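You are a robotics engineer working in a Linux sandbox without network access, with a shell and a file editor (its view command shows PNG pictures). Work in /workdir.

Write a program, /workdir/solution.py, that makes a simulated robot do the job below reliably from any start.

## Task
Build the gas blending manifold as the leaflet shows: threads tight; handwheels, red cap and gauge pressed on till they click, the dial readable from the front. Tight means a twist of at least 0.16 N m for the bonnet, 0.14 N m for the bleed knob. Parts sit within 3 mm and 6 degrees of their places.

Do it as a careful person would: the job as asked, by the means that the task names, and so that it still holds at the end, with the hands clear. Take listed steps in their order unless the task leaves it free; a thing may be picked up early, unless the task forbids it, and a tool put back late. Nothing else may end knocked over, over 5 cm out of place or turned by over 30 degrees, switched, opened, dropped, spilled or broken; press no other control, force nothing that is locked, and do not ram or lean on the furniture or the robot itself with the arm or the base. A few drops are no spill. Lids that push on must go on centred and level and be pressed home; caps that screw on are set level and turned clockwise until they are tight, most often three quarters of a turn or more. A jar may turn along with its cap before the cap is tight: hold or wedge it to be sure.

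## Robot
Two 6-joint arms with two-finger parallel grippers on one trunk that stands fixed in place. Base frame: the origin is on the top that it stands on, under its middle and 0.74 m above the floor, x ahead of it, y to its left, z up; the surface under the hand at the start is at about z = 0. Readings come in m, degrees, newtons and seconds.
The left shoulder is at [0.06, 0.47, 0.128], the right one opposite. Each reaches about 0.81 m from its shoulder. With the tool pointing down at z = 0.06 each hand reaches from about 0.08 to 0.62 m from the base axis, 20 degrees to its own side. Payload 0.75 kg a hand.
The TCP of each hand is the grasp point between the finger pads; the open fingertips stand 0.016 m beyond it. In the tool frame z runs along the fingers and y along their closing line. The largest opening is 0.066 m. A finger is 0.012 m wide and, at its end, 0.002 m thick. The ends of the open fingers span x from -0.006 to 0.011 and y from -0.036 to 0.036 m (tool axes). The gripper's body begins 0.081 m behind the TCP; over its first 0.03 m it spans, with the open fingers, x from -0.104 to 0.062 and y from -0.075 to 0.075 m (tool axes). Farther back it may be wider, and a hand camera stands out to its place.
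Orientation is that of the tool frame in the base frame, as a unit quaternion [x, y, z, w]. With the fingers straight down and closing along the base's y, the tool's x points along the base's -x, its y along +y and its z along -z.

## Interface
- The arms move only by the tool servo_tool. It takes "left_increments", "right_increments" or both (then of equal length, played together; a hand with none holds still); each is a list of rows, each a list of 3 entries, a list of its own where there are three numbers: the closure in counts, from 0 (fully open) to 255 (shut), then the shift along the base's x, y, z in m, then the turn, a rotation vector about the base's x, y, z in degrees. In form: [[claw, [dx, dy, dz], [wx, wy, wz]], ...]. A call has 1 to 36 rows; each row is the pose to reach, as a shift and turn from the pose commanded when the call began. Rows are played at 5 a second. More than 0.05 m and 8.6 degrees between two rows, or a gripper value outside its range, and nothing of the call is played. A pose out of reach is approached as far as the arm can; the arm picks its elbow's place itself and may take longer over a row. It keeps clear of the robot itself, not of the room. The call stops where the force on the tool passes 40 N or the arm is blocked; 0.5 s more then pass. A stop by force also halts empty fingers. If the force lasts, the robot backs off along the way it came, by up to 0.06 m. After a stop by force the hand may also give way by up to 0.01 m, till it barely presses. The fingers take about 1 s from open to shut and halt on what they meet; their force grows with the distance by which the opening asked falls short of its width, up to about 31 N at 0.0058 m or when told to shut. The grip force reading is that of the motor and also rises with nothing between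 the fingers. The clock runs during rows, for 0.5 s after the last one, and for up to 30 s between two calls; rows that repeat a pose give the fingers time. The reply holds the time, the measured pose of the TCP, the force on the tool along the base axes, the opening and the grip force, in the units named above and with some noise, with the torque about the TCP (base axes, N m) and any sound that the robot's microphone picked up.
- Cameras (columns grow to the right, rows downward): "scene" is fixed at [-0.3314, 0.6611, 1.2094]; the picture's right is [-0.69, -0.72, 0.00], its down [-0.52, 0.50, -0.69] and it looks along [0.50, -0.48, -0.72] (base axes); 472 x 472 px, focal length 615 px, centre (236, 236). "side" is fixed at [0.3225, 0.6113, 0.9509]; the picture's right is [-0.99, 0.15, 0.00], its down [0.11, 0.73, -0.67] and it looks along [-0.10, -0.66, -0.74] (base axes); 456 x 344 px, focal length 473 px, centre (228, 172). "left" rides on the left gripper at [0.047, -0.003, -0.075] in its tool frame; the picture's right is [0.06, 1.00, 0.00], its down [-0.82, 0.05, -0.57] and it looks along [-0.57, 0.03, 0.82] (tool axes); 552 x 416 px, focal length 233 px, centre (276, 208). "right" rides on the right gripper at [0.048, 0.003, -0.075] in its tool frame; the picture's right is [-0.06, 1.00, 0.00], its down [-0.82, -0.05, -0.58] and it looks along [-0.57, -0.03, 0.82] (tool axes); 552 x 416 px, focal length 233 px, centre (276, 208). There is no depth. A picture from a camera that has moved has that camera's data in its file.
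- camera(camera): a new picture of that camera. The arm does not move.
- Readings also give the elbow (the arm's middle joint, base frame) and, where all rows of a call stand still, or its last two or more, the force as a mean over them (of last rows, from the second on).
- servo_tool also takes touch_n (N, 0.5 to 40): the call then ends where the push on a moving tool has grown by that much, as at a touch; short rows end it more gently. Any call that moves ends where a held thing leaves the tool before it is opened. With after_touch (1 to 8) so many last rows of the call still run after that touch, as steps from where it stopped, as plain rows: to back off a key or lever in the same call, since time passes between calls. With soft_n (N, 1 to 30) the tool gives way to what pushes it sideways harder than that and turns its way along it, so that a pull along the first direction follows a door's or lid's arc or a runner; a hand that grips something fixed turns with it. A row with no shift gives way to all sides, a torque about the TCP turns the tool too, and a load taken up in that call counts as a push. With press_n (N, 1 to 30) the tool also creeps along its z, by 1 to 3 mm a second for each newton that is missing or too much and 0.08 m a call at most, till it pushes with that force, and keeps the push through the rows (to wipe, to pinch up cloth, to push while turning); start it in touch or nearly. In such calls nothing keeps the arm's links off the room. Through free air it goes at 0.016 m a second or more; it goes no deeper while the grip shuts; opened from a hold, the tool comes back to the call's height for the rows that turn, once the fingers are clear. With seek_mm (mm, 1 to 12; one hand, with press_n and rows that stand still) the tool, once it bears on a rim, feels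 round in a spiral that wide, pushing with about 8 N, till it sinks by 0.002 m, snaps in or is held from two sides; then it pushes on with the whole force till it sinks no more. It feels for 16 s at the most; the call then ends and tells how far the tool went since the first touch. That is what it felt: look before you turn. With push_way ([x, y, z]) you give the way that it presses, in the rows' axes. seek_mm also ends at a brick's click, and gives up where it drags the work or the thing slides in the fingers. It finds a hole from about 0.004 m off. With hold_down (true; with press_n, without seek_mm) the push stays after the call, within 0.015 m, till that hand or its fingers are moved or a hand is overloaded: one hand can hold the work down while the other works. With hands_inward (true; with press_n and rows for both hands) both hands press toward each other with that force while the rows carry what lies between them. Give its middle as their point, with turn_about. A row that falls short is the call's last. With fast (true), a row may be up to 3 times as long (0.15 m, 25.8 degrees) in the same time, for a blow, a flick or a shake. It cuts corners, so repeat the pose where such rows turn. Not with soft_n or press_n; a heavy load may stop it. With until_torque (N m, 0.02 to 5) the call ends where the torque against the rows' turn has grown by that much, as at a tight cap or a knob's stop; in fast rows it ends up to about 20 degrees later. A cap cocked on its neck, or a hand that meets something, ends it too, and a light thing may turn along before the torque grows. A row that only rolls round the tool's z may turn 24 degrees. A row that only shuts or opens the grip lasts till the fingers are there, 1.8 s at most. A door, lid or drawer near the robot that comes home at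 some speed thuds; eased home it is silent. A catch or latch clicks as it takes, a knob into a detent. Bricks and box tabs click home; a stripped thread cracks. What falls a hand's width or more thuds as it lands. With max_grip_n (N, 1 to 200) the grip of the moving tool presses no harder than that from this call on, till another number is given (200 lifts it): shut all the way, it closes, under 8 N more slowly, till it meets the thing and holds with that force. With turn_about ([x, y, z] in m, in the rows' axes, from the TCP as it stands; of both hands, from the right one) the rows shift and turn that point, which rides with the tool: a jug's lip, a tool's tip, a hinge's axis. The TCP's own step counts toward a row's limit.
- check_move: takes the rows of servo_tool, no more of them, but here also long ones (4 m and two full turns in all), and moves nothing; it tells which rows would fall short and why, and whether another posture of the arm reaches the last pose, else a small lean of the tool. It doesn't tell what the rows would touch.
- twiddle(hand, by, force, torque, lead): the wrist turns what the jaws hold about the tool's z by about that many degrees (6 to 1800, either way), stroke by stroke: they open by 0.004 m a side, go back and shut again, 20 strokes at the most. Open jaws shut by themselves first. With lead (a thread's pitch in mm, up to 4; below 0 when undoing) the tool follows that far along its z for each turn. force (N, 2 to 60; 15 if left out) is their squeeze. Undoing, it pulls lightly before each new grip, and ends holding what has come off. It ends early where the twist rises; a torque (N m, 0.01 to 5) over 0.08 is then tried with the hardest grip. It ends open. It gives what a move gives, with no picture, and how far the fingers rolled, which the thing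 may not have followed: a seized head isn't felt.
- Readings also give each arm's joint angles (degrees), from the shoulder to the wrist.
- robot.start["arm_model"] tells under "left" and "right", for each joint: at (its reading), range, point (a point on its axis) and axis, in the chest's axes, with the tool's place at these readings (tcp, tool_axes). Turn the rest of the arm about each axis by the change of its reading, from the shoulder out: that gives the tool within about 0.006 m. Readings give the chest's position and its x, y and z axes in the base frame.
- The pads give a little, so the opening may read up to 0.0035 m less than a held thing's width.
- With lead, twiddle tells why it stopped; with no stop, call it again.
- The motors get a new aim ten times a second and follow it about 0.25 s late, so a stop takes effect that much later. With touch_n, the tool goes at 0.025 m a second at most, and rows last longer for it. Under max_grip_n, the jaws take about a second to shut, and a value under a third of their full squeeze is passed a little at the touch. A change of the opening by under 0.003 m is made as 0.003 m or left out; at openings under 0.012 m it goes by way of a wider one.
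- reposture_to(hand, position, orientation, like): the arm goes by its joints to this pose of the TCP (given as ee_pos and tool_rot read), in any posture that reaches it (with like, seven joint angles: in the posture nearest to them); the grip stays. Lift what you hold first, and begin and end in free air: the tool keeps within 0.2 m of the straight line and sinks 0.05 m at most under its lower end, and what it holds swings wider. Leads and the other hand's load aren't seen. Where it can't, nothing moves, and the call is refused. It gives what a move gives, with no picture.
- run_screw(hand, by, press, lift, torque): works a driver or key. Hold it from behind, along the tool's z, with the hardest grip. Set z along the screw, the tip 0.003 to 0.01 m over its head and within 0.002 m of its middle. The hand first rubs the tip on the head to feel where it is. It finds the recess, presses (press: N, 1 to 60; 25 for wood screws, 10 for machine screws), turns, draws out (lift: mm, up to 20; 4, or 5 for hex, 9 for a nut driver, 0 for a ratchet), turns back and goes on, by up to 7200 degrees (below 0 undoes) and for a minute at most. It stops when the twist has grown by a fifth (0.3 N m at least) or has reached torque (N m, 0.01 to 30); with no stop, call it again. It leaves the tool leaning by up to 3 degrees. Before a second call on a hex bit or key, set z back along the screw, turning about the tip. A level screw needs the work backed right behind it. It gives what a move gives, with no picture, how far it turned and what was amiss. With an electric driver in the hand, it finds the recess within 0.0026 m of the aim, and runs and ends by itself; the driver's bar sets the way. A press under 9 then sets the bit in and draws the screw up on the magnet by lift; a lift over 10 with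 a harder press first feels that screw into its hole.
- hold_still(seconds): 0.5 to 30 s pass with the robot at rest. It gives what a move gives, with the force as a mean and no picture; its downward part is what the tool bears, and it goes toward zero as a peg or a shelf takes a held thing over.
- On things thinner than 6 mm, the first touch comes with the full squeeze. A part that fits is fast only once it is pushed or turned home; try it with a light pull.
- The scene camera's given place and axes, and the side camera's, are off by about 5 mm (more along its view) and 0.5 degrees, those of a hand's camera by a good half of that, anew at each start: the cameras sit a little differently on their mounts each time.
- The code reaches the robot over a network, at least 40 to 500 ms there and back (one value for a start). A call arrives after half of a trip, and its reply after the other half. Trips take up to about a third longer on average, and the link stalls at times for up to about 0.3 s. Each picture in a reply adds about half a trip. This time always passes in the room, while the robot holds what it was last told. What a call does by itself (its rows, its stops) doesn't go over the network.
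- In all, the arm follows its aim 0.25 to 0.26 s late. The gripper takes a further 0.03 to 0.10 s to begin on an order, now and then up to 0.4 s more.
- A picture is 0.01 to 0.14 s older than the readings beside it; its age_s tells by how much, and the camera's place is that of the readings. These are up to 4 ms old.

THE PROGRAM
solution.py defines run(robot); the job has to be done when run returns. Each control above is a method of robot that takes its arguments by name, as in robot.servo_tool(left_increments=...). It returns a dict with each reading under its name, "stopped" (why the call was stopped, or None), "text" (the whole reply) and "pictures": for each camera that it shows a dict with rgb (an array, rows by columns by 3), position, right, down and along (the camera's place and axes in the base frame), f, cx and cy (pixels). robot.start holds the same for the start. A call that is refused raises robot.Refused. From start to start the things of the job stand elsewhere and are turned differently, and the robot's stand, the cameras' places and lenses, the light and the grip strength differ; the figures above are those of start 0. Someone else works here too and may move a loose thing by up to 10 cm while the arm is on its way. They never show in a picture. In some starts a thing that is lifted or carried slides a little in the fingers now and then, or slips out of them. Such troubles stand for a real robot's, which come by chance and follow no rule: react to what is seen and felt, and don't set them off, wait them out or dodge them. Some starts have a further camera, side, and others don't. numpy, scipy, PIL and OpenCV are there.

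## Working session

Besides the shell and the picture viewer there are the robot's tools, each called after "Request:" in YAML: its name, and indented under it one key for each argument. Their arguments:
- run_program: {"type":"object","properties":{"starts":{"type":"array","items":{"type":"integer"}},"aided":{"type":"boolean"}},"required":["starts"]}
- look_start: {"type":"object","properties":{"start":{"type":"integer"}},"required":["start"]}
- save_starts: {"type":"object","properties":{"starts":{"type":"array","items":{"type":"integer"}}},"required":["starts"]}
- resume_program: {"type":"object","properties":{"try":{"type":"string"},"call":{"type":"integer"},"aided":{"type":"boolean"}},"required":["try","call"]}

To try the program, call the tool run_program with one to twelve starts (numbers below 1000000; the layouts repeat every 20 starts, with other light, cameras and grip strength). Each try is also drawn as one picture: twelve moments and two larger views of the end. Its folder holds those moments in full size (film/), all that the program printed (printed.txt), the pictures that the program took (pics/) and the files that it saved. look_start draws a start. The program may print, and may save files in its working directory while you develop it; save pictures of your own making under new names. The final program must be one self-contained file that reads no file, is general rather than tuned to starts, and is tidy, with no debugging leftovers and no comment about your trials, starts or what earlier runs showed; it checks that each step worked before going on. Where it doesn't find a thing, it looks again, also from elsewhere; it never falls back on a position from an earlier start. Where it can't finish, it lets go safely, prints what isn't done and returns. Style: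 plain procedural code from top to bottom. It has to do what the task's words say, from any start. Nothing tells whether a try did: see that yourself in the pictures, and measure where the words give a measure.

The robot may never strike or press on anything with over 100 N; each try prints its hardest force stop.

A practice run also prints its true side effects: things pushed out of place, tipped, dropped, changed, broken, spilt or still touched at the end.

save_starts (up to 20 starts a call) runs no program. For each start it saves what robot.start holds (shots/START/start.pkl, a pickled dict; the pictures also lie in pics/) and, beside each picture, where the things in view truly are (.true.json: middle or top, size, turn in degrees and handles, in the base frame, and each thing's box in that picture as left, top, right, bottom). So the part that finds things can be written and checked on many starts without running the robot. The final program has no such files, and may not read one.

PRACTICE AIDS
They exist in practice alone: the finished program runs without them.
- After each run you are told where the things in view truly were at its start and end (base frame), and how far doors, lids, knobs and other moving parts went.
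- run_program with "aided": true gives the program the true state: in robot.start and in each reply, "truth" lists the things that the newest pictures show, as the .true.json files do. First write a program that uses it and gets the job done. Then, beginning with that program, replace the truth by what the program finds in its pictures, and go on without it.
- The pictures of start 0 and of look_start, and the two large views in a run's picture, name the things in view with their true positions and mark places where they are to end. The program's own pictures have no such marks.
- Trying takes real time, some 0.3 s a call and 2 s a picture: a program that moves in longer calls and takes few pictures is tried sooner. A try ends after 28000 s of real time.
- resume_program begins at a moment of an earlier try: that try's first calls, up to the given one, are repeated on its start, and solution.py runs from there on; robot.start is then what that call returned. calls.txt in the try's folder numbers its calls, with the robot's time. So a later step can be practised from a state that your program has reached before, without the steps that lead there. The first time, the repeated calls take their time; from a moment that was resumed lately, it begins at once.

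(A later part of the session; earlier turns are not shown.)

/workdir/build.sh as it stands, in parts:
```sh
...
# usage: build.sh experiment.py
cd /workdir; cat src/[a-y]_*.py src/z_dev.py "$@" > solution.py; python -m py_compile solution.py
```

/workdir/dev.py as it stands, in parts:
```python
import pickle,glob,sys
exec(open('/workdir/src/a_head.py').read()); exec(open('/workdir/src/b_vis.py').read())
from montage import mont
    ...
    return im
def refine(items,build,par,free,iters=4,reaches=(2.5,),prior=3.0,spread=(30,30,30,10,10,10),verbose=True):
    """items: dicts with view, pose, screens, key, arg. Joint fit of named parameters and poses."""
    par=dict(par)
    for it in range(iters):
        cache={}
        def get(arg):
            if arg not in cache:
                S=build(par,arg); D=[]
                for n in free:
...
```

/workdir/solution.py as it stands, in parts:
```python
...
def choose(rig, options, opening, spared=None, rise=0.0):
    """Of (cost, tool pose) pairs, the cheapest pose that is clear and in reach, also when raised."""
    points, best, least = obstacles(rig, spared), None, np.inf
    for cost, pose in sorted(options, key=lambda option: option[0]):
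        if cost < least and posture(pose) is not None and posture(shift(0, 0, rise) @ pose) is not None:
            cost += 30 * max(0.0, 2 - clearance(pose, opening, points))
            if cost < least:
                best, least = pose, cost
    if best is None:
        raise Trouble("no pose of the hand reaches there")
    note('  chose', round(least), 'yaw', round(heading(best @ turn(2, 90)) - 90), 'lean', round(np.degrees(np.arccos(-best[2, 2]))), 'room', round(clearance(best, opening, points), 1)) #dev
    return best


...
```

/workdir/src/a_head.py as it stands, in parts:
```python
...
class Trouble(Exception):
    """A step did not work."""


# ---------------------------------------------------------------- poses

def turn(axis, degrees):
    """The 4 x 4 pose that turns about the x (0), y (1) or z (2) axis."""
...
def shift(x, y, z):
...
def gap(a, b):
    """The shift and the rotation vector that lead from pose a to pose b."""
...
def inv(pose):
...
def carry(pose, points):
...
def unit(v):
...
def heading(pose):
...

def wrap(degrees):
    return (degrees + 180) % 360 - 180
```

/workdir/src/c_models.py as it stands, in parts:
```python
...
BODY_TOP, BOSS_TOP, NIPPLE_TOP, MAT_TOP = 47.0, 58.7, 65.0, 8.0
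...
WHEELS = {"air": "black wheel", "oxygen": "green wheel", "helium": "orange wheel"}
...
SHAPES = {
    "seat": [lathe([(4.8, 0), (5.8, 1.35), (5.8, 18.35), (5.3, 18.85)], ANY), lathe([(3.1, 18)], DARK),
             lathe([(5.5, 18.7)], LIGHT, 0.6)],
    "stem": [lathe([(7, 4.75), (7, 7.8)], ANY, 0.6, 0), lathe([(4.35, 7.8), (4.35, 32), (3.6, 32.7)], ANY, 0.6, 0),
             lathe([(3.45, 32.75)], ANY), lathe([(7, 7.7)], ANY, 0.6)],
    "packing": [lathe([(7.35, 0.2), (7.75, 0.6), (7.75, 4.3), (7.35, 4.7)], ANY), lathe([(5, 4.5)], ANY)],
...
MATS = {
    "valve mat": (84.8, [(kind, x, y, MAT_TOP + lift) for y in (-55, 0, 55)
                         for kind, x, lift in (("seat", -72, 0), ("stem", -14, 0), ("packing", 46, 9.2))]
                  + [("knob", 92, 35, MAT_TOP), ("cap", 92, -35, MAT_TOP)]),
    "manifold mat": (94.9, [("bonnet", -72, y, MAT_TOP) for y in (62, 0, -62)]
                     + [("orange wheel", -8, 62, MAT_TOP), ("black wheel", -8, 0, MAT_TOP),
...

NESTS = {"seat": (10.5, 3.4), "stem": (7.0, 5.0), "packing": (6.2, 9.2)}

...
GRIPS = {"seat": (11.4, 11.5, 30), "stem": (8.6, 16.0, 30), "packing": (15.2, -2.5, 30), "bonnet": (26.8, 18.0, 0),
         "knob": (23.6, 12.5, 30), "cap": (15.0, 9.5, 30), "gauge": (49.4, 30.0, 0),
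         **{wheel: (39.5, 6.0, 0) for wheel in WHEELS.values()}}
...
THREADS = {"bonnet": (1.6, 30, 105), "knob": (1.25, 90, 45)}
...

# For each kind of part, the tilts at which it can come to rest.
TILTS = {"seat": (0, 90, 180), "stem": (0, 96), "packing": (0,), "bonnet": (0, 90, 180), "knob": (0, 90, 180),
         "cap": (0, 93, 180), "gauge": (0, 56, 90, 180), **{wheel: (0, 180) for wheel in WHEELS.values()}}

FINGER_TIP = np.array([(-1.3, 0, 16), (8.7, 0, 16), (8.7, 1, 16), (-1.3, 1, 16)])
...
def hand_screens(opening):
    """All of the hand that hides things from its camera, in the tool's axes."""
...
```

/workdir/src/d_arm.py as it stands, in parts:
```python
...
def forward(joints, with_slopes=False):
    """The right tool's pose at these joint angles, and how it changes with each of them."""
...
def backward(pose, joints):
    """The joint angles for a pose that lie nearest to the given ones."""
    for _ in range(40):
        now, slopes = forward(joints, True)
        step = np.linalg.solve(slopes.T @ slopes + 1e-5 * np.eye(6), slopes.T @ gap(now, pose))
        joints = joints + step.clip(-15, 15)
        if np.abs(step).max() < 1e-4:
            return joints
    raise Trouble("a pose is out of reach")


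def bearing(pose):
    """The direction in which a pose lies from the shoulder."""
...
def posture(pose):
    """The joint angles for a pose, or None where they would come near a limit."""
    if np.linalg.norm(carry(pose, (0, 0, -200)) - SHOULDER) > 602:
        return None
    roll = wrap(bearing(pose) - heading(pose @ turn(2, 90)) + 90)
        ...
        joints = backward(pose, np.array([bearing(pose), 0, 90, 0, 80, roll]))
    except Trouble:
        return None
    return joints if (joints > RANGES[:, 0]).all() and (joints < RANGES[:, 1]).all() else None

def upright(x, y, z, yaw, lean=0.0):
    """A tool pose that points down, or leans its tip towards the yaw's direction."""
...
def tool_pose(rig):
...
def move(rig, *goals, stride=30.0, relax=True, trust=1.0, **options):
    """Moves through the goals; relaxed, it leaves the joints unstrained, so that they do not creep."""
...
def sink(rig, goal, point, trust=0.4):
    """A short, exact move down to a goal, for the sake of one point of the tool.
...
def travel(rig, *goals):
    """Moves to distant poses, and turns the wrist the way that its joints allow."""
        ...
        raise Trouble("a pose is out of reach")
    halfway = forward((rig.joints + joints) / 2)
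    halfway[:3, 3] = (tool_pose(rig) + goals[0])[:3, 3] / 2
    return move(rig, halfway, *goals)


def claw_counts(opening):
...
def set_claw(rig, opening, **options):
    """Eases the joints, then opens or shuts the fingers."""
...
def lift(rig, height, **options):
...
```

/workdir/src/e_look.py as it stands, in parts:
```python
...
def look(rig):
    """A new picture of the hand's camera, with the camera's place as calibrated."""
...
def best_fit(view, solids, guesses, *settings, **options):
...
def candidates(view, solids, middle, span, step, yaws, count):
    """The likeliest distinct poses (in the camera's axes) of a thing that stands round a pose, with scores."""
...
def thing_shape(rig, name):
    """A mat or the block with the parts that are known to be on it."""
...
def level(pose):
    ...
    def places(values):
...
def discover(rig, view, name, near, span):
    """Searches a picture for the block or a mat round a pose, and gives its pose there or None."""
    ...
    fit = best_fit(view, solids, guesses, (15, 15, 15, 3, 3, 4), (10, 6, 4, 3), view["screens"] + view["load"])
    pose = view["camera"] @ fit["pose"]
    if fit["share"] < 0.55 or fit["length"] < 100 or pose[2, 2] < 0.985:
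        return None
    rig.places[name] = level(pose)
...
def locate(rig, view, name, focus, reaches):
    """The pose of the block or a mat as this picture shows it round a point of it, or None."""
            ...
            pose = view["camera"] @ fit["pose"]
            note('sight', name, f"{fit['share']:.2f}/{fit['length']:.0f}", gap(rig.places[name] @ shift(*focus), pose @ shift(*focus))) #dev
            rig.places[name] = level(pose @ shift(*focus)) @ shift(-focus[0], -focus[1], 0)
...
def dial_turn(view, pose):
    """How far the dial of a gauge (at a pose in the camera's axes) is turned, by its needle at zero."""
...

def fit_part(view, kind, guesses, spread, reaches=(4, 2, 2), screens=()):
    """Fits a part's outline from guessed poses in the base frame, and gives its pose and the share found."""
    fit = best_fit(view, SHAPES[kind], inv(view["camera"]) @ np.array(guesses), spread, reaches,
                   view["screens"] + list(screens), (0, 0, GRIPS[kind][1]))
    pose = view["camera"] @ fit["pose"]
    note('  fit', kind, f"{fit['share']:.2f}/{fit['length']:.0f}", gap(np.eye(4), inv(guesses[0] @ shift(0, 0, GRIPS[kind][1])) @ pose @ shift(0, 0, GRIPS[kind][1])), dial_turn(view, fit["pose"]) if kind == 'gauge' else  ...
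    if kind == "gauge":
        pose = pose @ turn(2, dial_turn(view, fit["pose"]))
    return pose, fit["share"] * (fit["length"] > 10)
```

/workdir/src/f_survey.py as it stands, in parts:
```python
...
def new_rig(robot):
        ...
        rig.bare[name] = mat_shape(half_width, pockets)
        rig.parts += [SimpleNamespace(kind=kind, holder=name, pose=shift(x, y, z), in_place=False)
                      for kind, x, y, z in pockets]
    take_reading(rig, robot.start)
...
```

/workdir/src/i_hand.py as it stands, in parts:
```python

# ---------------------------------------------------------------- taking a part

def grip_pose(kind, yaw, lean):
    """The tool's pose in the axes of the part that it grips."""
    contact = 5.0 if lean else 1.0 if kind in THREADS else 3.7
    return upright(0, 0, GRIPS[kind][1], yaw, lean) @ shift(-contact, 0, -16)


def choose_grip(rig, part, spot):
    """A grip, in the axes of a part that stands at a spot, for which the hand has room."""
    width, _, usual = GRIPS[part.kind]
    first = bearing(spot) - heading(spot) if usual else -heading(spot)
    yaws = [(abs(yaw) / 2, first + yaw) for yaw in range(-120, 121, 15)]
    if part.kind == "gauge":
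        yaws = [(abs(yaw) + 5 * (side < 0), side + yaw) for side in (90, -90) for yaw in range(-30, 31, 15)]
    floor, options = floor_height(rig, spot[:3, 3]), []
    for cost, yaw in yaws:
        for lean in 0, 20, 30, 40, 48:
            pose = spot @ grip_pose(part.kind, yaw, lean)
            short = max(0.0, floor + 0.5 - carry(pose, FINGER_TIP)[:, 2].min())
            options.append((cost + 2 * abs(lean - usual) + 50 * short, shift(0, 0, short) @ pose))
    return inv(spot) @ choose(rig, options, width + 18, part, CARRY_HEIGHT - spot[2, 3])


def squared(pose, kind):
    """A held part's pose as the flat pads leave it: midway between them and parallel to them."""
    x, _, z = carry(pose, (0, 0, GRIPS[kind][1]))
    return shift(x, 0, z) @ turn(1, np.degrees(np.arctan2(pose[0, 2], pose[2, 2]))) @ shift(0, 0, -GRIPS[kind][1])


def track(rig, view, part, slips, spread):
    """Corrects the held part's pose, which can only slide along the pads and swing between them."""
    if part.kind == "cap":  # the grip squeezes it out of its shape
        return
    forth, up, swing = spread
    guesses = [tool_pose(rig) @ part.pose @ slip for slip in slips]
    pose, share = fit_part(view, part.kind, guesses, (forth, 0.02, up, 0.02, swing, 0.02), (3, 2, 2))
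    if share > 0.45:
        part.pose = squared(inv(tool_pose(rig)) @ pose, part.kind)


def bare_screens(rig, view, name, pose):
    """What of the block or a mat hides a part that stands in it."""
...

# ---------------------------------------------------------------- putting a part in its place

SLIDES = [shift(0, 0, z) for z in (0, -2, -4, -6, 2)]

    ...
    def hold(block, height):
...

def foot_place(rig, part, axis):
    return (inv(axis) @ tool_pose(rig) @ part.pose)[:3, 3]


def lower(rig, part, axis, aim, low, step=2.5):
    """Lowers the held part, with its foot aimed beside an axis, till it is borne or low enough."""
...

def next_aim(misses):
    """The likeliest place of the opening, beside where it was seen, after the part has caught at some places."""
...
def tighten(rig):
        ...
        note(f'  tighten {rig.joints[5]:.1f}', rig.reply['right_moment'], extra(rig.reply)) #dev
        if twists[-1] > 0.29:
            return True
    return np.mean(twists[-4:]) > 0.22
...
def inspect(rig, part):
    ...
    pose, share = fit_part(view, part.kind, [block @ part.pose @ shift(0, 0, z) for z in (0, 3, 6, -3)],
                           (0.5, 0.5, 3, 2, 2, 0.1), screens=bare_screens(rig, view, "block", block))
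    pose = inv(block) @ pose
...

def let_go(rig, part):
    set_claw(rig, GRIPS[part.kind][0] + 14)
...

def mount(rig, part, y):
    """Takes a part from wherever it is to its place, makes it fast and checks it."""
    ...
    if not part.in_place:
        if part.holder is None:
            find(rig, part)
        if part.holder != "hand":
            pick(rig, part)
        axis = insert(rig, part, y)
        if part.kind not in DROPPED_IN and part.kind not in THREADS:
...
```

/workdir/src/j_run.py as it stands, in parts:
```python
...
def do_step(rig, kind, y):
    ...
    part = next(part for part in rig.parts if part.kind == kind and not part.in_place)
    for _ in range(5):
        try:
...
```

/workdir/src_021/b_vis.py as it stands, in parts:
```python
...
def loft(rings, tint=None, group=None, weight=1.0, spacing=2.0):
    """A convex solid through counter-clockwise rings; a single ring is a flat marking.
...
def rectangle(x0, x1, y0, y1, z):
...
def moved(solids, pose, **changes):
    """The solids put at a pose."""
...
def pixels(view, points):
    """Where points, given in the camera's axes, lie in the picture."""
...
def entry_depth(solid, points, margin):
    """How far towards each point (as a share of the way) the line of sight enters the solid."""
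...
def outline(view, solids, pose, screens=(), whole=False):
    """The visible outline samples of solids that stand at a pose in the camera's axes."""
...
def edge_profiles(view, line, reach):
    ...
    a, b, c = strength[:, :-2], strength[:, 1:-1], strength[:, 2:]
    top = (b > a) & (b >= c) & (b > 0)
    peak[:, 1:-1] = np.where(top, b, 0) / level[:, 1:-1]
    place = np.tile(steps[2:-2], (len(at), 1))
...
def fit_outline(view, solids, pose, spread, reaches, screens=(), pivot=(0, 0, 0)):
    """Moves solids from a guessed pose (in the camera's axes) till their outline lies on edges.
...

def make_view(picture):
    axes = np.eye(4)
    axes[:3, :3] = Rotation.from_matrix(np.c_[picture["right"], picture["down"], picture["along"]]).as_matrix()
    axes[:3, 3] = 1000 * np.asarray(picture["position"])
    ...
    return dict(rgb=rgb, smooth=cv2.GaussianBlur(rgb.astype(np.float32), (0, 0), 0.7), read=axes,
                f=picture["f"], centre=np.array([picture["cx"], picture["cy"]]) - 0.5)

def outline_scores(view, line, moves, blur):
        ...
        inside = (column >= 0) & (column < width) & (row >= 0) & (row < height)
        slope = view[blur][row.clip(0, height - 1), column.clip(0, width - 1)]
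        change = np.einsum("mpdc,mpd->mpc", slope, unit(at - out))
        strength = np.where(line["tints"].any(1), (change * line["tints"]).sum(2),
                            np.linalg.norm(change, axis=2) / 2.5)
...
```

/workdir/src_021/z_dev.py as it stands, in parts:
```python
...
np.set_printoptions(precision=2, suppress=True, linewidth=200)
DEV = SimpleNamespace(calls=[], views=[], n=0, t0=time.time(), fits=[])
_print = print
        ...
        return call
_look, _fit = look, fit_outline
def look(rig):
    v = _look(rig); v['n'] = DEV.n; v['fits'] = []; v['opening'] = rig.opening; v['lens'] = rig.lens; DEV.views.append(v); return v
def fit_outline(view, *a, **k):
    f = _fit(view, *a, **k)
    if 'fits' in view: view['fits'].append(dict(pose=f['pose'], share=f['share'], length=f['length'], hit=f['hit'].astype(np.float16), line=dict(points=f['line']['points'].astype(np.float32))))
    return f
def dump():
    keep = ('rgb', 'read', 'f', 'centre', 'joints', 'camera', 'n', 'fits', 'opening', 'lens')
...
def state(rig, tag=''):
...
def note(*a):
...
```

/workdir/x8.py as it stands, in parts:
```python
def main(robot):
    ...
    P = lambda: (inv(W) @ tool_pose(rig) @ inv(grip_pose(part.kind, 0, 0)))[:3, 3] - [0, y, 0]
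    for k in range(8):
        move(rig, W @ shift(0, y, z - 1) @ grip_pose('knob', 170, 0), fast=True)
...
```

```bash
cd /workdir; cp -r src src_025; python - <<'E'
import re
def sub(f,a,b,n=1):
    s=open(f).read(); assert s.count(a)>=1,(f,a); open(f,'w').write(s.replace(a,b) if n==0 else s.replace(a,b,n))
f='src/b_vis.py'
sub(f,'''    top = (b > a) & (b >= c) & (b > 0)
''','''    free = cv2.remap(view["free"], at[:, 3:-3].astype(np.float32), None, cv2.INTER_NEAREST)
    top = (b > a) & (b >= c) & (b > 0) & (free > 0)
''')
sub(f,'''def make_view(picture):
''','''def make_view(picture):
    """A picture with its camera's data; edges count only in its free pixels."""
''')
sub(f,'''                f=picture["f"], centre=np.array([picture["cx"], picture["cy"]]) - 0.5)''','''                f=picture["f"], centre=np.array([picture["cx"], picture["cy"]]) - 0.5,
                free=np.ones(rgb.shape[:2], np.uint8))''')
sub(f,'''        slope = view[blur][row.clip(0, height - 1), column.clip(0, width - 1)]
        change = np.einsum("mpdc,mpd->mpc", slope, unit(at - out))
''','''        where = row.clip(0, height - 1), column.clip(0, width - 1)
        inside &= view["free"][where] > 0
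        change = np.einsum("mpdc,mpd->mpc", view[blur][where], unit(at - out))
''')
f='src/a_head.py'
sub(f,'''def wrap(degrees):''','''def slant(pose):
    """How far the z axis of a pose leans from the vertical."""
    return np.degrees(np.arccos(np.clip(pose[2, 2], -1, 1)))


def wrap(degrees):''')
f='src/c_models.py'
sub(f,'''"packing": (6.2, 9.2)}''','''"packing": (6.2, 9.2), "gauge": (11.5, 4.0)}''')
sub(f,'''# For each kind of part, the tilts at which it can come to rest.
''','''# For each kind of part, the height of the middle of what the fingers hold.
MIDDLES = {"seat": 10.0, "stem": 20.0, "packing": 2.4, "bonnet": 17.0, "knob": 15.5, "cap": 10.0, "gauge": 35.0,
           **{wheel: 10.0 for wheel in WHEELS.values()}}

# For each kind of part, the tilts at which it can come to rest.
''')
sub(f,'''{wheel: (0, 180) for wheel''','''{wheel: (0, 90, 180) for wheel''')
s=open(f).read()
s+='''

# The gripper's body, its camera and the wrist, in the tool's axes.
HAND_BODY = [loft([rectangle(x0, x1, -y, y, z) for z in heights], spacing=50) for x0, x1, y, heights in
             [(-104, 62, 75, (-111, -81)), (30, 62, 22, (-81, -68)), (-50, 50, 50, (-230, -111))]]
'''
open(f,'w').write(s)
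f='src/d_arm.py'
sub(f,'''    halfway = forward((rig.joints + joints) / 2)
    halfway[:3, 3] = (tool_pose(rig) + goals[0])[:3, 3] / 2
    return move(rig, halfway, *goals)
''','''    count, stations = int(np.abs(joints - rig.joints).max() / 40) + 1, []
    for share in np.arange(1, count) / count:
        stations.append(forward(rig.joints + share * (joints - rig.joints)))
        stations[-1][:3, 3] = ((1 - share) * tool_pose(rig) + share * goals[0])[:3, 3]
    return move(rig, *stations, *goals)
''')
f='src/e_look.py'
s=open(f).read()
s=s[:s.index('def fit_part')]+'''def fit_part(view, kind, guesses, spread, reaches=(4, 2, 2), screens=()):
    """Fits a part's outline from guessed poses in the base frame, and gives its pose and the share found.

    The spread is along and about level axes through the part's middle, of which y is its own.
    """
    tilt = np.degrees(np.arctan2(-guesses[0][2, 0], guesses[0][2, 2]))
    inner = turn(1, tilt) @ shift(0, 0, -MIDDLES[kind])
    fit = best_fit(view, moved(SHAPES[kind], inner), inv(view["camera"]) @ np.array(guesses) @ inv(inner),
                   spread, reaches, view["screens"] + list(screens))
    pose = view["camera"] @ fit["pose"] @ inner
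    if DEV.verbose: note('  fit', kind, f"{fit['share']:.2f}/{fit['length']:.0f}", gap(np.eye(4), inner @ inv(guesses[0]) @ pose @ inv(inner)), dial_turn(view, fit["pose"] @ inner) if kind == 'gauge' else ''); keep_fit(view, fit) #dev
    if kind == "gauge" and slant(pose) < 20:
        pose = pose @ turn(2, dial_turn(view, fit["pose"] @ inner))
    return pose, fit["share"] * (fit["length"] > 10)
'''
open(f,'w').write(s)
sub(f,'''    pose = view["camera"] @ fit["pose"]
    if fit["share"] < 0.55''','''    pose = view["camera"] @ fit["pose"]
    keep_fit(view, fit) #dev
    if fit["share"] < 0.55''')
sub(f,'''            note('sight', name,''','''            keep_fit(view, fit); note('sight', name,''')
f='src/f_survey.py'
sub(f,'''        rig.parts += [SimpleNamespace(kind=kind, holder=name, pose=shift(x, y, z), in_place=False)
                      for kind, x, y, z in pockets]''','''        rig.parts += [SimpleNamespace(kind=kind, holder=name, pose=shift(x, y, z), last_rest=(name, shift(x, y, z)),
                                      stray=False, in_place=False) for kind, x, y, z in pockets]''')
f='src/z_dev.py'
sub(f,'''def fit_outline(view, *a, **k):
    f = _fit(view, *a, **k)
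    if 'fits' in view: view['fits'].append(dict(pose=f['pose'], share=f['share'], length=f['length'], hit=f['hit'].astype(np.float16), line=dict(points=f['line']['points'].astype(np.float32))))
    return f
''','''def keep_fit(view, f):
    if 'fits' in view: view['fits'].append(dict(pose=f['pose'], share=f['share'], length=f['length'], hit=f['hit'].astype(np.float16), line=dict(points=f['line']['points'].astype(np.float32))))
''')
sub(f,'_look, _fit = look, fit_outline','_look = look')
sub(f,'fits=[])','fits=[], verbose=True)')
E
cat > src/g_plan.py <<'E'


# ---------------------------------------------------------------- choosing poses of the hand

CARRY_HEIGHT = 125.0


def obstacles(rig, spared=None):
    """Points all over the block, the nests and the parts that are not in the hand."""
    solids = [s for name in rig.places for s in moved(rig.bare[name], rig.places[name])]
    solids += [s for part in rig.parts if part.holder in rig.places and part is not spared
               for s in moved(SHAPES[part.kind], rig.places[part.holder] @ part.pose)]
    return np.vstack([s["points"][::2] for s in solids if not s["flat"]])


def floor_height(rig, point):
    """The height of what lies under a point: the block, its plate, a mat or the table."""
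    tops = [("block", 21, 161, BODY_TOP), ("block", 48, 167, 10.9)]
    for name, x, y, height in tops + [(name, 115, half_width, MAT_TOP) for name, (half_width, _) in MATS.items()]:
        if (np.abs(carry(inv(rig.places[name]), point)[:2]) < (x, y)).all():
            return height
    return 0.0


def risk(rig, pose, hand, points):
    """A cost for how near the hand at a pose comes to the points, the floor and the room round the work."""
    points = carry(inv(pose), points)
    room = min((points @ s["normals"].T - s["offsets"]).max(1).min() for s in hand)
    body = carry(pose, np.vstack([s["points"] for s in HAND_BODY]))
    lowest = body[body[:, 2].argmin()]
    room = min(room, lowest[2] - min(floor_height(rig, lowest), MAT_TOP) - 3)
    middle = np.mean([rig.places[name][0, 3] for name in MATS])
    beyond = (np.abs(body[:, 0] - middle) - 0.4 * body[:, 2]).max() - 160
    return 30 * max(0.0, 2 - room) + 2 * max(0.0, beyond)


def choose(rig, options, opening, spared=None, rise=0.0):
    """Of options that are a cost and tool poses, the cheapest whose poses are clear and in reach, also when raised."""
    points, hand, best, least = obstacles(rig, spared), hand_screens(opening) + HAND_BODY, None, np.inf
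    for option in sorted(options, key=lambda option: option[0]):
        cost, *poses = option
        if cost < least and all(posture(shift(0, 0, z) @ pose) is not None for pose in poses for z in (0, rise)):
            cost += sum(risk(rig, pose, hand, points) for pose in poses)
            if cost < least:
                best, least = option, cost
    if best is None:
        raise Trouble("no pose of the hand reaches there")
    note('  chose', round(least), 'of which risk', round(least - best[0]), 'at', best[1][:3, 3], 'yaw', round(wrap(heading(best[1] @ turn(2, 90)) - 90)), 'lean', round(np.degrees(np.arctan2(-best[1][2, 0], -best[1][2, 2]))), posture(best[1]).round()) #dev
    return best[1]


def rise_clear(rig):
    """Lifts the hand straight up till it, and what it holds, can pass over everything."""
    held = [carry(part.pose, s["points"]) for part in rig.parts if part.holder == "hand" for s in SHAPES[part.kind]]
    low = carry(tool_pose(rig), np.vstack([FINGER_TIP] + held))[:, 2].min()
    if low < CARRY_HEIGHT - 15:
        lift(rig, CARRY_HEIGHT - 5 - low, stride=15)


def overlook(rig, spot, distance, aslant=False):
    """A picture of a spot from above or aslant, with the spot in the part that the open fingers leave free."""
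    back = shift(0.21 * distance - 47.6, 0, 75 - 0.98 * distance)
    ahead = bearing(shift(*spot))
    options = [(abs(abs(yaw) - 80 * aslant) + 3 * abs(lean - 30 * aslant), upright(*spot, ahead + yaw, lean) @ back)
               for yaw in (0, -40, 40, -80, 80) for lean in (-12, 0, 15, 30, 45)]
    goal = choose(rig, options, 66)
    rise_clear(rig)
    if all(part.holder != "hand" for part in rig.parts):
        rig.claw = 0
    travel(rig, shift(0, 0, max(0.0, CARRY_HEIGHT + 10 - goal[2, 3])) @ goal, goal)
    return look(rig)


def rediscover(rig, name):
    """Looks for the block or a mat round the place where it was last seen, and gives the picture and its pose."""
    last = rig.places[name]
    for x, y in (0, 0), (-70, 0), (70, 0), (0, -90), (0, 90):
        near = shift(x, y, 0) @ last
        view = overlook(rig, near[:3, 3], 300)
        place = discover(rig, view, name, near, 110)
        if place is not None:
            return view, place
    raise Trouble(f"the {name} was not found")
E
cat > src/h_find.py <<'E'


# ---------------------------------------------------------------- keeping track of the loose parts

def resting(kind, tilt):
    """The pose of a part that rests at a tilt, with its middle over the origin."""
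    pose = turn(1, tilt) @ shift(0, 0, -MIDDLES[kind])
    return shift(0, 0, -min(carry(pose, s["points"])[:, 2].min() for s in SHAPES[kind])) @ pose


def lose(part, pose, why):
    part.holder, part.pose, part.in_place = None, pose, False
    raise Trouble(f"the {part.kind} {why}")


def screens_round(rig, view, part, name, place):
    """What of the block or a mat, and of the other parts on it, can hide a part."""
    solids = moved(rig.bare[name], np.eye(4), margin=0.0)
    for other in rig.parts:
        if other.holder == name and other is not part and not other.in_place:
            solids += moved(SHAPES[other.kind], other.pose, margin=1.0)
    return moved([s for s in solids if not s["flat"]], inv(view["camera"]) @ place)


def sight_part(rig, view, part, name, pose, place):
    """Fits a part that should rest at a pose on the block or a mat; a stray one is first sought round that pose."""
    guesses = [place @ pose]
    if part.stray:
        frame = level(guesses[0] @ shift(0, 0, MIDDLES[part.kind]))
        inner = inv(frame) @ guesses[0]
        found = candidates(view, moved(SHAPES[part.kind], inner), frame, 9, 1.5, np.arange(-16, 17, 8), 3)
        guesses += [view["camera"] @ seen @ inner for _, seen in found]
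    return fit_part(view, part.kind, guesses, (1, 1, 0.1, 0.5, 0.5, 0.1 + 5 * part.stray),
                    screens=screens_round(rig, view, part, name, place))


def check_loose_parts(rig, view, name, place):
    """Makes sure that the loose parts on a mat, as far as the picture shows their places, are still there."""
    for part in rig.parts:
        if part.holder == name and not part.in_place:
            solids, seen = SHAPES[part.kind], inv(view["camera"]) @ place @ part.pose
            screens = view["screens"] + screens_round(rig, view, part, name, place)
            shown = outline(view, solids, seen, screens)["weights"].sum()
            if shown > max(12, 0.5 * outline(view, solids, seen, whole=True)["weights"].sum()):
                DEV.verbose = False; share = sight_part(rig, view, part, name, part.pose, place)[1]; DEV.verbose = True; DEV.shares.append((len(DEV.views) - 1, part.kind, round(float(share), 2))) #dev
                if sight_part(rig, view, part, name, part.pose, place)[1] < 0.3 if share < 0.3 else False:
                    lose(part, place @ part.pose, "is not where it was")


def mask_known(rig, view):
    """A copy of a picture in which the edges of the block, the mats and the known parts do not count."""
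    free = np.ones_like(view["free"])
    height, width = free.shape
    for name, place in rig.places.items():
        for s in moved(thing_shape(rig, name), inv(view["camera"]) @ place):
            p = s["points"]
            shown = (p[:, 2] > 15) & (((p * s["one"]).sum(1) < 0) | ((p * s["other"]).sum(1) < 0))
            at = pixels(view, p[shown]).round().astype(np.int32)
            if s["radius"] < 40 and len(at) > 2:
                cv2.fillConvexPoly(free, cv2.convexHull(at), 0)
            at = at[(at >= 0).all(1) & (at < (width, height)).all(1)]
            free[at[:, 1], at[:, 0]] = 0
    return dict(view, free=cv2.erode(free, np.ones((5, 5), np.uint8)))


def spot_part(rig, view, part, middles, span, step, count):
    """Where a picture may show a part round some points, as (share, pose), the likeliest first."""
    eye, taken, guesses = view["camera"][:3, 3], obstacles(rig, part)[::3], []
    for tilt in TILTS[part.kind]:
        for yaw in range(0, 360, 15) if tilt % 180 else [0]:
            lying = turn(2, yaw) @ resting(part.kind, tilt)
            solids = moved(SHAPES[part.kind], lying)
            for middle in middles:
                frame = shift(*middle[:2], floor_height(rig, middle))
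                guesses += [(score, (view["camera"] @ pose)[:3, 3], tilt, lying)
                            for score, pose in candidates(view, solids, frame, span, step, [0], 2)]
    found, tried = [], []
    DEV.verbose = False #dev
    for _, point, tilt, lying in sorted(guesses, key=lambda guess: -guess[0]):
        point = eye + (point - eye) * (floor_height(rig, point) - eye[2]) / (point[2] - eye[2])
        if sum(np.linalg.norm(point - other) < 10 and tilt == same for other, same in tried) >= 4:
            continue
        pose = shift(*point) @ lying
        inner = carry(inv(pose), taken)
        if any(((inner @ s["normals"].T - s["offsets"]).max(1) < -4).any() for s in SHAPES[part.kind]):
            continue
        tried.append((point, tilt))
        found.append(fit_part(view, part.kind, [pose], (3, 3, 0.3, 0.3, 0.3, 8 if tilt % 180 else 0.1))[::-1])
        if len(found) == count:
            break
    DEV.verbose = True; note('  spotted', [(round(float(h[0]), 2), h[1][:2, 3].round().tolist(), round(slant(h[1]))) for h in sorted(found, key=lambda hit: -hit[0])[:6]]) #dev
    return sorted(found, key=lambda hit: -hit[0])


def examine(rig, part, point):
    """The pose of a part near a point on which close pictures from two sides agree, or None."""
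    views, poses = [], []
    for aslant in False, True:
        views.append(mask_known(rig, overlook(rig, point, 160, aslant)))
        hits = spot_part(rig, views[-1], part, [point], 15, 1.5, 16)
        if not hits or hits[0][0] < 0.45:
            return None
        poses += [pose for _, pose in hits[:8]]
        point = carry(hits[0][1], (0, 0, MIDDLES[part.kind]))
    DEV.verbose = False #dev
    shares = [np.mean([fit_part(view, part.kind, [pose], (2, 2, 1, 2, 2, 5), (6, 3, 2))[1] for view in views])
              for pose in poses]
    DEV.verbose = True; note('  agreed', [(round(float(s), 2), round(slant(p)), round(heading(p @ turn(2, 90)))) for s, p in sorted(zip(shares, poses), key=lambda h: -h[0])[:8]]) #dev
    return poses[np.argmax(shares)] if max(shares) > 0.5 else None


def search(rig, part):
    """Searches the table for a part, outwards from where it was lost, and gives its pose."""
    lost = part.pose[:3, 3] * (1, 1, 0)
    middle = np.mean([rig.places[name][:3, 3] for name in MATS], axis=0)
    cells = [middle + (x, y, 0) for x in range(-240, 241, 60) for y in range(-540, 541, 60)]
    cells = np.array([lost] + sorted(cells, key=lambda cell: np.linalg.norm(cell - lost)))
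    checked = []
    while len(cells):
        try:
            view = mask_known(rig, overlook(rig, cells[0], 290))
        except OutOfReach:
            cells = cells[1:]
            continue
        corners = carry(inv(view["camera"]), cells[:, None] + rectangle(-30, 30, -30, 30, 10)).reshape(-1, 3)
        hidden = (np.abs(pixels(view, corners) - view["centre"]) > view["centre"]).any(1)
        hidden |= np.linalg.norm(corners, axis=1) > 390
        for screen in view["screens"]:
            hidden |= entry_depth(screen, corners, 0.0) < 1
        hidden = hidden.reshape(-1, 4).sum(1)
        hidden[0] = 0
        for share, pose in spot_part(rig, view, part, cells[hidden < 3], 30, 3.0, 40)[:6]:
            point = carry(pose, (0, 0, MIDDLES[part.kind]))
            if share > 0.42 and all(np.linalg.norm(point - other) > 15 for other in checked):
                checked.append(point)
                pose = examine(rig, part, point)
                if pose is not None:
                    return pose
        cells = cells[hidden > 0]
    raise Trouble(f"the {part.kind} was not found")


def find(rig, part):
    """Finds a lost part: where it last rested, or else anywhere on the table."""
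    name, rest = part.last_rest
    view = overlook(rig, carry(rig.places[name] @ rest, (0, 0, MIDDLES[part.kind])), 160)
    place = locate(rig, view, name, rest[:3, 3], (6, 3, 2))
    pose, share = sight_part(rig, view, part, name, rest, rig.places[name] if place is None else place)
    if share < 0.5:
        pose, part.stray = search(rig, part), True
        name = min(MATS, key=lambda mat: np.linalg.norm((rig.places[mat] - pose)[:3, 3]))
        place = None
    part.last_rest = part.holder, part.pose = name, inv(rig.places[name] if place is None else place) @ pose
E
python - <<'E'
def sub(f,a,b,n=1):
    s=open(f).read(); assert s.count(a)>=1,(f,a); open(f,'w').write(s.replace(a,b) if n==0 else s.replace(a,b,n))
import os; os.chdir('/workdir')
sub('src/a_head.py','''    """A step did not work."""
''','''    """A step did not work."""


class OutOfReach(Trouble):
    """The arm cannot take a pose."""
''')
sub('src/d_arm.py','raise Trouble("a pose is out of reach")','raise OutOfReach("a pose is out of reach")',0)
sub('src/d_arm.py','    except Trouble:\n        return None','    except OutOfReach:\n        return None')
sub('src/g_plan.py','raise Trouble("no pose of the hand reaches there")','raise OutOfReach("no pose of the hand reaches there")')
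sub('src/z_dev.py','verbose=True)','verbose=True, shares=[])')
f='src/i_hand.py'
s=open(f).read()
head='''

# ---------------------------------------------------------------- taking a part

def grip_pose(kind, yaw, lean):
    """The tool's pose in the axes of an upright part that it grips."""
    contact = 5.0 if lean else 1.0 if kind in THREADS else 3.7
    return upright(0, 0, GRIPS[kind][1], yaw, lean) @ shift(-contact, 0, -16)


def upright_grips(kind, spot):
    """The tool poses, each with a cost, that grip a part which stands at a spot."""
    usual = GRIPS[kind][2]
    first = bearing(spot) - heading(spot) if usual else -heading(spot)
    yaws = [(abs(yaw) / 2, first + yaw) for yaw in range(-120, 121, 15)]
    if kind == "gauge":
        yaws = [(abs(yaw) + 5 * (side < 0), side + yaw) for side in (90, -90) for yaw in range(-30, 31, 15)]
    return [(cost + 2 * abs(lean - usual), spot @ grip_pose(kind, yaw, lean))
            for cost, yaw in yaws for lean in (0, 20, 30, 40, 48)]


def cross_grip(kind, spot, yaw, lean):
    """The tool's pose that grips a fallen part across its middle; at yaw 0 it leans towards the part's top end."""
    middle = carry(spot, (0, 0, MIDDLES[kind]))
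    return upright(*middle, heading(spot @ turn(2, 90)) - 90 + yaw, lean) @ shift(-3.7, 0, -12)


def fallen_grips(kind, spot):
    """The tool poses that grip a fallen part, each the cheaper the more of the righting it does."""
    poses = [(lean, cross_grip(kind, spot, yaw, lean))
             for yaw in range(0, 360, 15 if slant(spot) > 160 else 180) for lean in range(-52, 57, 3)]
    return [(max(180 - slant(inv(spot) @ pose), 35) + abs(lean) / 4, pose) for lean, pose in poses]


def choose_grip(rig, part, spot):
    """A grip, in the axes of a part that rests at a spot, for which the hand has room."""
    floor, options = floor_height(rig, carry(spot, (0, 0, MIDDLES[part.kind]))), []
    for cost, pose in (fallen_grips if part.fallen else upright_grips)(part.kind, spot):
        short = max(0.0, floor + 0.5 - carry(pose, FINGER_TIP)[:, 2].min())
        options.append((cost + (3 if part.fallen else 50) * short, shift(0, 0, short) @ pose))
    return inv(spot) @ choose(rig, options, GRIPS[part.kind][0] + 18, part, CARRY_HEIGHT - spot[2, 3])


def squared(pose, kind):
    """A held part's pose as the flat pads leave it: midway between them and parallel to them."""
    x, _, z = carry(pose, (0, 0, MIDDLES[kind]))
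    return shift(x, 0, z) @ turn(1, np.degrees(np.arctan2(pose[0, 2], pose[2, 2]))) @ shift(0, 0, -MIDDLES[kind])


def track(rig, view, part, slips, spread):
    """Corrects the held part's pose, which can only slide along the pads and swing between them."""
    if part.kind == "cap":  # the grip squeezes it out of its shape
        return
    forth, up, swing = spread
    guesses = [tool_pose(rig) @ part.pose @ slip for slip in slips]
    pose, share = fit_part(view, part.kind, guesses, (forth, 0.02, up, 0.02, swing, 0.02), (3, 2, 2))
    if share > 0.45:
        part.pose = squared(inv(tool_pose(rig)) @ pose, part.kind)


def holds(rig, part):
    return rig.opening > GRIPS[part.kind][0] - 4.5


def check_hold(rig, part):
    if not holds(rig, part):
        raise Trouble(f"the {part.kind} slipped out of the fingers")


def review(rig, part):
    """Finds all lost parts, and makes sure from above that a part and its neighbours are where they were."""
    for other in rig.parts:
        if other.holder is None:
            find(rig, other)
    name, focus = part.holder, part.pose[:3, 3]
    view = overlook(rig, carry(rig.places[name], focus), 250)
    place = locate(rig, view, name, focus, (6, 3, 2))
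    if place is None:
        view, place = rediscover(rig, name)
    check_loose_parts(rig, view, name, place)


def pick(rig, part):
    """Takes a part as it rests, and lifts it to the height for carrying."""
    name, width = part.holder, GRIPS[part.kind][0]
    spot = rig.places[name] @ part.pose
    part.fallen = slant(spot) > 20
    grip = choose_grip(rig, part, spot)
    rig.claw = claw_counts(width + 18)
    travel(rig, shift(0, 0, max(45, CARRY_HEIGHT - spot[2, 3])) @ spot @ grip, shift(0, 0, 40) @ spot @ grip)
    for height, reaches in (9, (6, 3, 2)), (0.5, (3, 2)):
        view = look(rig)
        place = locate(rig, view, name, part.pose[:3, 3], reaches)
        if place is None:
            place = rig.places[name]
        else:
            check_loose_parts(rig, view, name, place)
        spot, share = sight_part(rig, view, part, name, part.pose, place)
        if share < 0.4:
            lose(part, place @ part.pose, "is not where it was")
        sink(rig, shift(0, 0, height) @ spot @ grip, FINGER_TIP[0], 0.7)
    for _ in range(3):
        note('   at', gap(spot @ grip, tool_pose(rig))) #dev
        if gap(spot @ grip, tool_pose(rig))[2] < 1:
            break
        sink(rig, spot @ grip, FINGER_TIP[0])
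    set_claw(rig, 0)
    state(rig, 'closed') #dev
    if abs(rig.opening - width + 1) > 3:
        lose(part, spot, "was not gripped")
    part.grip_yaw = heading(inv(spot) @ tool_pose(rig) @ turn(2, 90)) - 90
    part.holder, part.pose = "hand", squared(inv(tool_pose(rig)) @ spot, part.kind)
    track(rig, look(rig), part, [shift(x, 0, 0) for x in (0, -1.5, 1.5)],
          (1.5, 1, 1) if part.fallen else (0.7, 0.05, 0.1))
    note('in hand', gap(np.eye(4), turn(2, -part.grip_yaw) @ grip @ part.pose), part.grip_yaw) #dev
    move(rig, shift(0, 0, 15) @ tool_pose(rig), shift(0, 0, max(20, CARRY_HEIGHT - spot[2, 3])) @ tool_pose(rig),
         stride=15)
    check_hold(rig, part)


def foot_place(rig, part, axis):
    return (inv(axis) @ tool_pose(rig) @ part.pose)[:3, 3]


'''
lower=s[s.index('def lower('):s.index('def next_aim')]
letgo=s[s.index('def let_go('):s.index('def mount(')]
down='''def choose_rest(rig, part):
    """A pose for the held part on a free spot of a mat, as nearly upright as the hand can lean."""
    kind, taken, options = part.kind, obstacles(rig)[:, :2], []
    size = max(np.linalg.norm(s["points"] - (0, 0, MIDDLES[kind]), axis=1).max() for s in SHAPES[kind])
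    rests = [(3 * tilt + 8 * abs(off), resting(kind, tilt + off), side) for tilt in TILTS[kind]
             for off in ((0, 3) if tilt == 0 else (0,) if tilt == 180 else (0, 5, 10)) for side in (0, 180)]
    rests = [(cost, rest, turn(2, side)) for cost, rest, side in rests
             if slant(rest @ turn(2, side) @ inv(part.pose)) > 122]
    for name in MATS:
        for spot in carry(rig.places[name], [(x, y, MAT_TOP) for x in range(-75, 76, 30) for y in (-55, -27, 0, 27, 55)]):
            room = np.linalg.norm(taken - spot[:2], axis=1).min() - size
            far = np.linalg.norm(spot - tool_pose(rig)[:3, 3])
            for cost, rest, side in rests if room > 3 else []:
                for yaw in range(0, 360, 30):
                    pose = shift(*spot) @ turn(2, yaw) @ rest
                    again = [cross_grip(kind, pose, 180, 46)] if slant(pose) > 20 else []
                    options.append((cost + far / 20 - min(room, 25), pose @ side @ inv(part.pose), *again))
    return choose(rig, options, GRIPS[kind][0] + 18, rise=CARRY_HEIGHT) @ part.pose


def set_down(rig, part):
    """Puts the held part down on a mat; where it comes to rest has to be seen anew."""
    rest = choose_rest(rig, part)
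    name = min(MATS, key=lambda mat: np.linalg.norm((rig.places[mat] - rest)[:3, 3]))
    rest = inv(rig.places[name]) @ rest
    floor = shift(*carry(rest, (0, 0, MIDDLES[part.kind]))[:2], MAT_TOP)
    rise_clear(rig)
    travel(rig, *[shift(0, 0, z) @ rig.places[name] @ rest @ inv(part.pose) for z in (CARRY_HEIGHT - MAT_TOP, 25)])
    view = look(rig)
    place = locate(rig, view, name, floor[:3, 3], (6, 3, 2))
    place = rig.places[name] if place is None else place
    track(rig, view, part, [shift(x, 0, z) for x in (0, -3, 3) for z in (0, -3, 3)], (2, 2, 3))
    sole = SimpleNamespace(kind=part.kind, pose=part.pose @ inv(rest) @ floor)
    for low, step in (5, 12), (-4, 2):
        lower(rig, sole, place @ floor, np.zeros(2), low, step)
    part.holder, part.pose, part.stray = None, place @ rest, True
    tilt = min(TILTS[part.kind], key=lambda tilt: abs(tilt - slant(rest)))
    top_end = rest[:2, 2]
    part.last_rest = name, floor @ turn(2, np.degrees(np.arctan2(*top_end[::-1]))) @ resting(part.kind, tilt)
    let_go(rig, part)


def take(rig, part):
    """Gets a part into the hand so that it can be mounted; a fallen one is first stood up, or held up if a stem."""
    for _ in range(6):
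        if part.holder != "hand":
            review(rig, part)
            pick(rig, part)
        if not part.fallen or part.kind == "stem" and slant(part.pose) > 122:
            return
        set_down(rig, part)
    raise Trouble(f"the {part.kind} could not be stood up")
'''
open('src/i_hand.py','w').write(head+lower+letgo+down)
rest=s[s.index('\n\n# ---------------------------------------------------------------- putting'):]
rest=rest.replace(lower,'').replace(letgo,'').replace('''def foot_place(rig, part, axis):
    return (inv(axis) @ tool_pose(rig) @ part.pose)[:3, 3]


''','')
rest=rest.replace('''        if part.holder is None:
            find(rig, part)
        if part.holder != "hand":
            pick(rig, part)
''','''        take(rig, part)
''').replace('''        if twists[-1] > 0.29:
''','''        if sum(twists[-2:]) / 2 > 0.28:
''').replace('screens=bare_screens(rig, view, "block", block)','screens=screens_round(rig, view, part, "block", block)')
open('src/j_mount.py','w').write(rest)
os.rename('src/j_run.py','src/k_run.py')
sub('src/k_run.py','''            if part.holder != "hand":
''','''            if part.holder == "hand" and not holds(rig, part):
                part.holder, part.pose = None, tool_pose(rig)
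            if part.holder != "hand":
''')
sub('src/k_run.py','range(5)','range(8)')
E
cat src/j_mount.py | head -60; ./build.sh x11.py
```

```text
# ---------------------------------------------------------------- putting a part in its place

SLIDES = [shift(0, 0, z) for z in (0, -2, -4, -6, 2)]


def sight_block(rig, focus, reaches=(6, 3, 2)):
    """A new picture, and the block's pose in it."""
    view = look(rig)
    block = locate(rig, view, "block", focus, reaches)
    if block is None:
        rediscover(rig, "block")
        raise Trouble("the block is not where it was")
    return view, block


def choose_hold(rig, part, y):
    """The tool's pose, in the block's axes, that holds the part on its axis at height zero."""
    width, rest = GRIPS[part.kind][0], HEIGHTS[part.kind][3]
    vertical = part.pose[2, 2] < -0.99
    best = sum(THREADS[part.kind][1:]) if vertical and part.kind in THREADS else 0 if vertical else 30
    yaws = [part.grip_yaw] if part.kind == "gauge" else range(best - 180, best + 180, 15)
    foot = rig.places["block"] @ shift(0, y, rest)
    options = [(abs(yaw - best) / 2, foot @ turn(2, yaw) @ inv(part.pose)) for yaw in yaws]
    return heading(inv(foot) @ choose(rig, options, width + 14, rise=CARRY_HEIGHT + 5 - rest) @ part.pose)


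def hover(rig, part, y):
    """Brings the held part over its place, and gives the axis of that place as seen from there."""
    top, yaw = HEIGHTS[part.kind][0], choose_hold(rig, part, y)

    def hold(block, height):
        return block @ shift(0, y, height) @ turn(2, yaw) @ inv(part.pose)

    rise_clear(rig)
    travel(rig, hold(rig.places["block"], CARRY_HEIGHT + 5), hold(rig.places["block"], max(top + 25, 105)))
    for first in True, False:
        check_hold(rig, part)
        view, block = sight_block(rig, (0, y, top), (6, 3, 2) if first else (3, 2))
        track(rig, view, part, SLIDES, (0.5, 2, 2))
        if first:
            sink(rig, hold(block, top + 10), part.pose[:3, 3], 0.7)
    return block @ shift(0, y, 0) @ turn(2, yaw)


def next_aim(misses):
    """The likeliest place of the opening, beside where it was seen, after the part has caught at some places."""
    grid = np.mgrid[-3:3.1:0.2, -3:3.1:0.2].reshape(2, -1).T
    belief = np.exp(-0.5 * np.square(grid / (1.1, 0.8)).sum(1))
    for miss in misses:
        belief *= 1 - 0.85 * np.exp(-0.5 * np.square((grid - miss) / 0.7).sum(1))
    return grid[belief.argmax()]


def insert(rig, part, y):
    """Lowers the held part into its place; where it catches on a rim, it is lifted and tried a little aside."""
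    axis = hover(rig, part, y)
    _, rim, passed, rest, _ = HEIGHTS[part.kind]
    rig.clicked, misses = False, []
```

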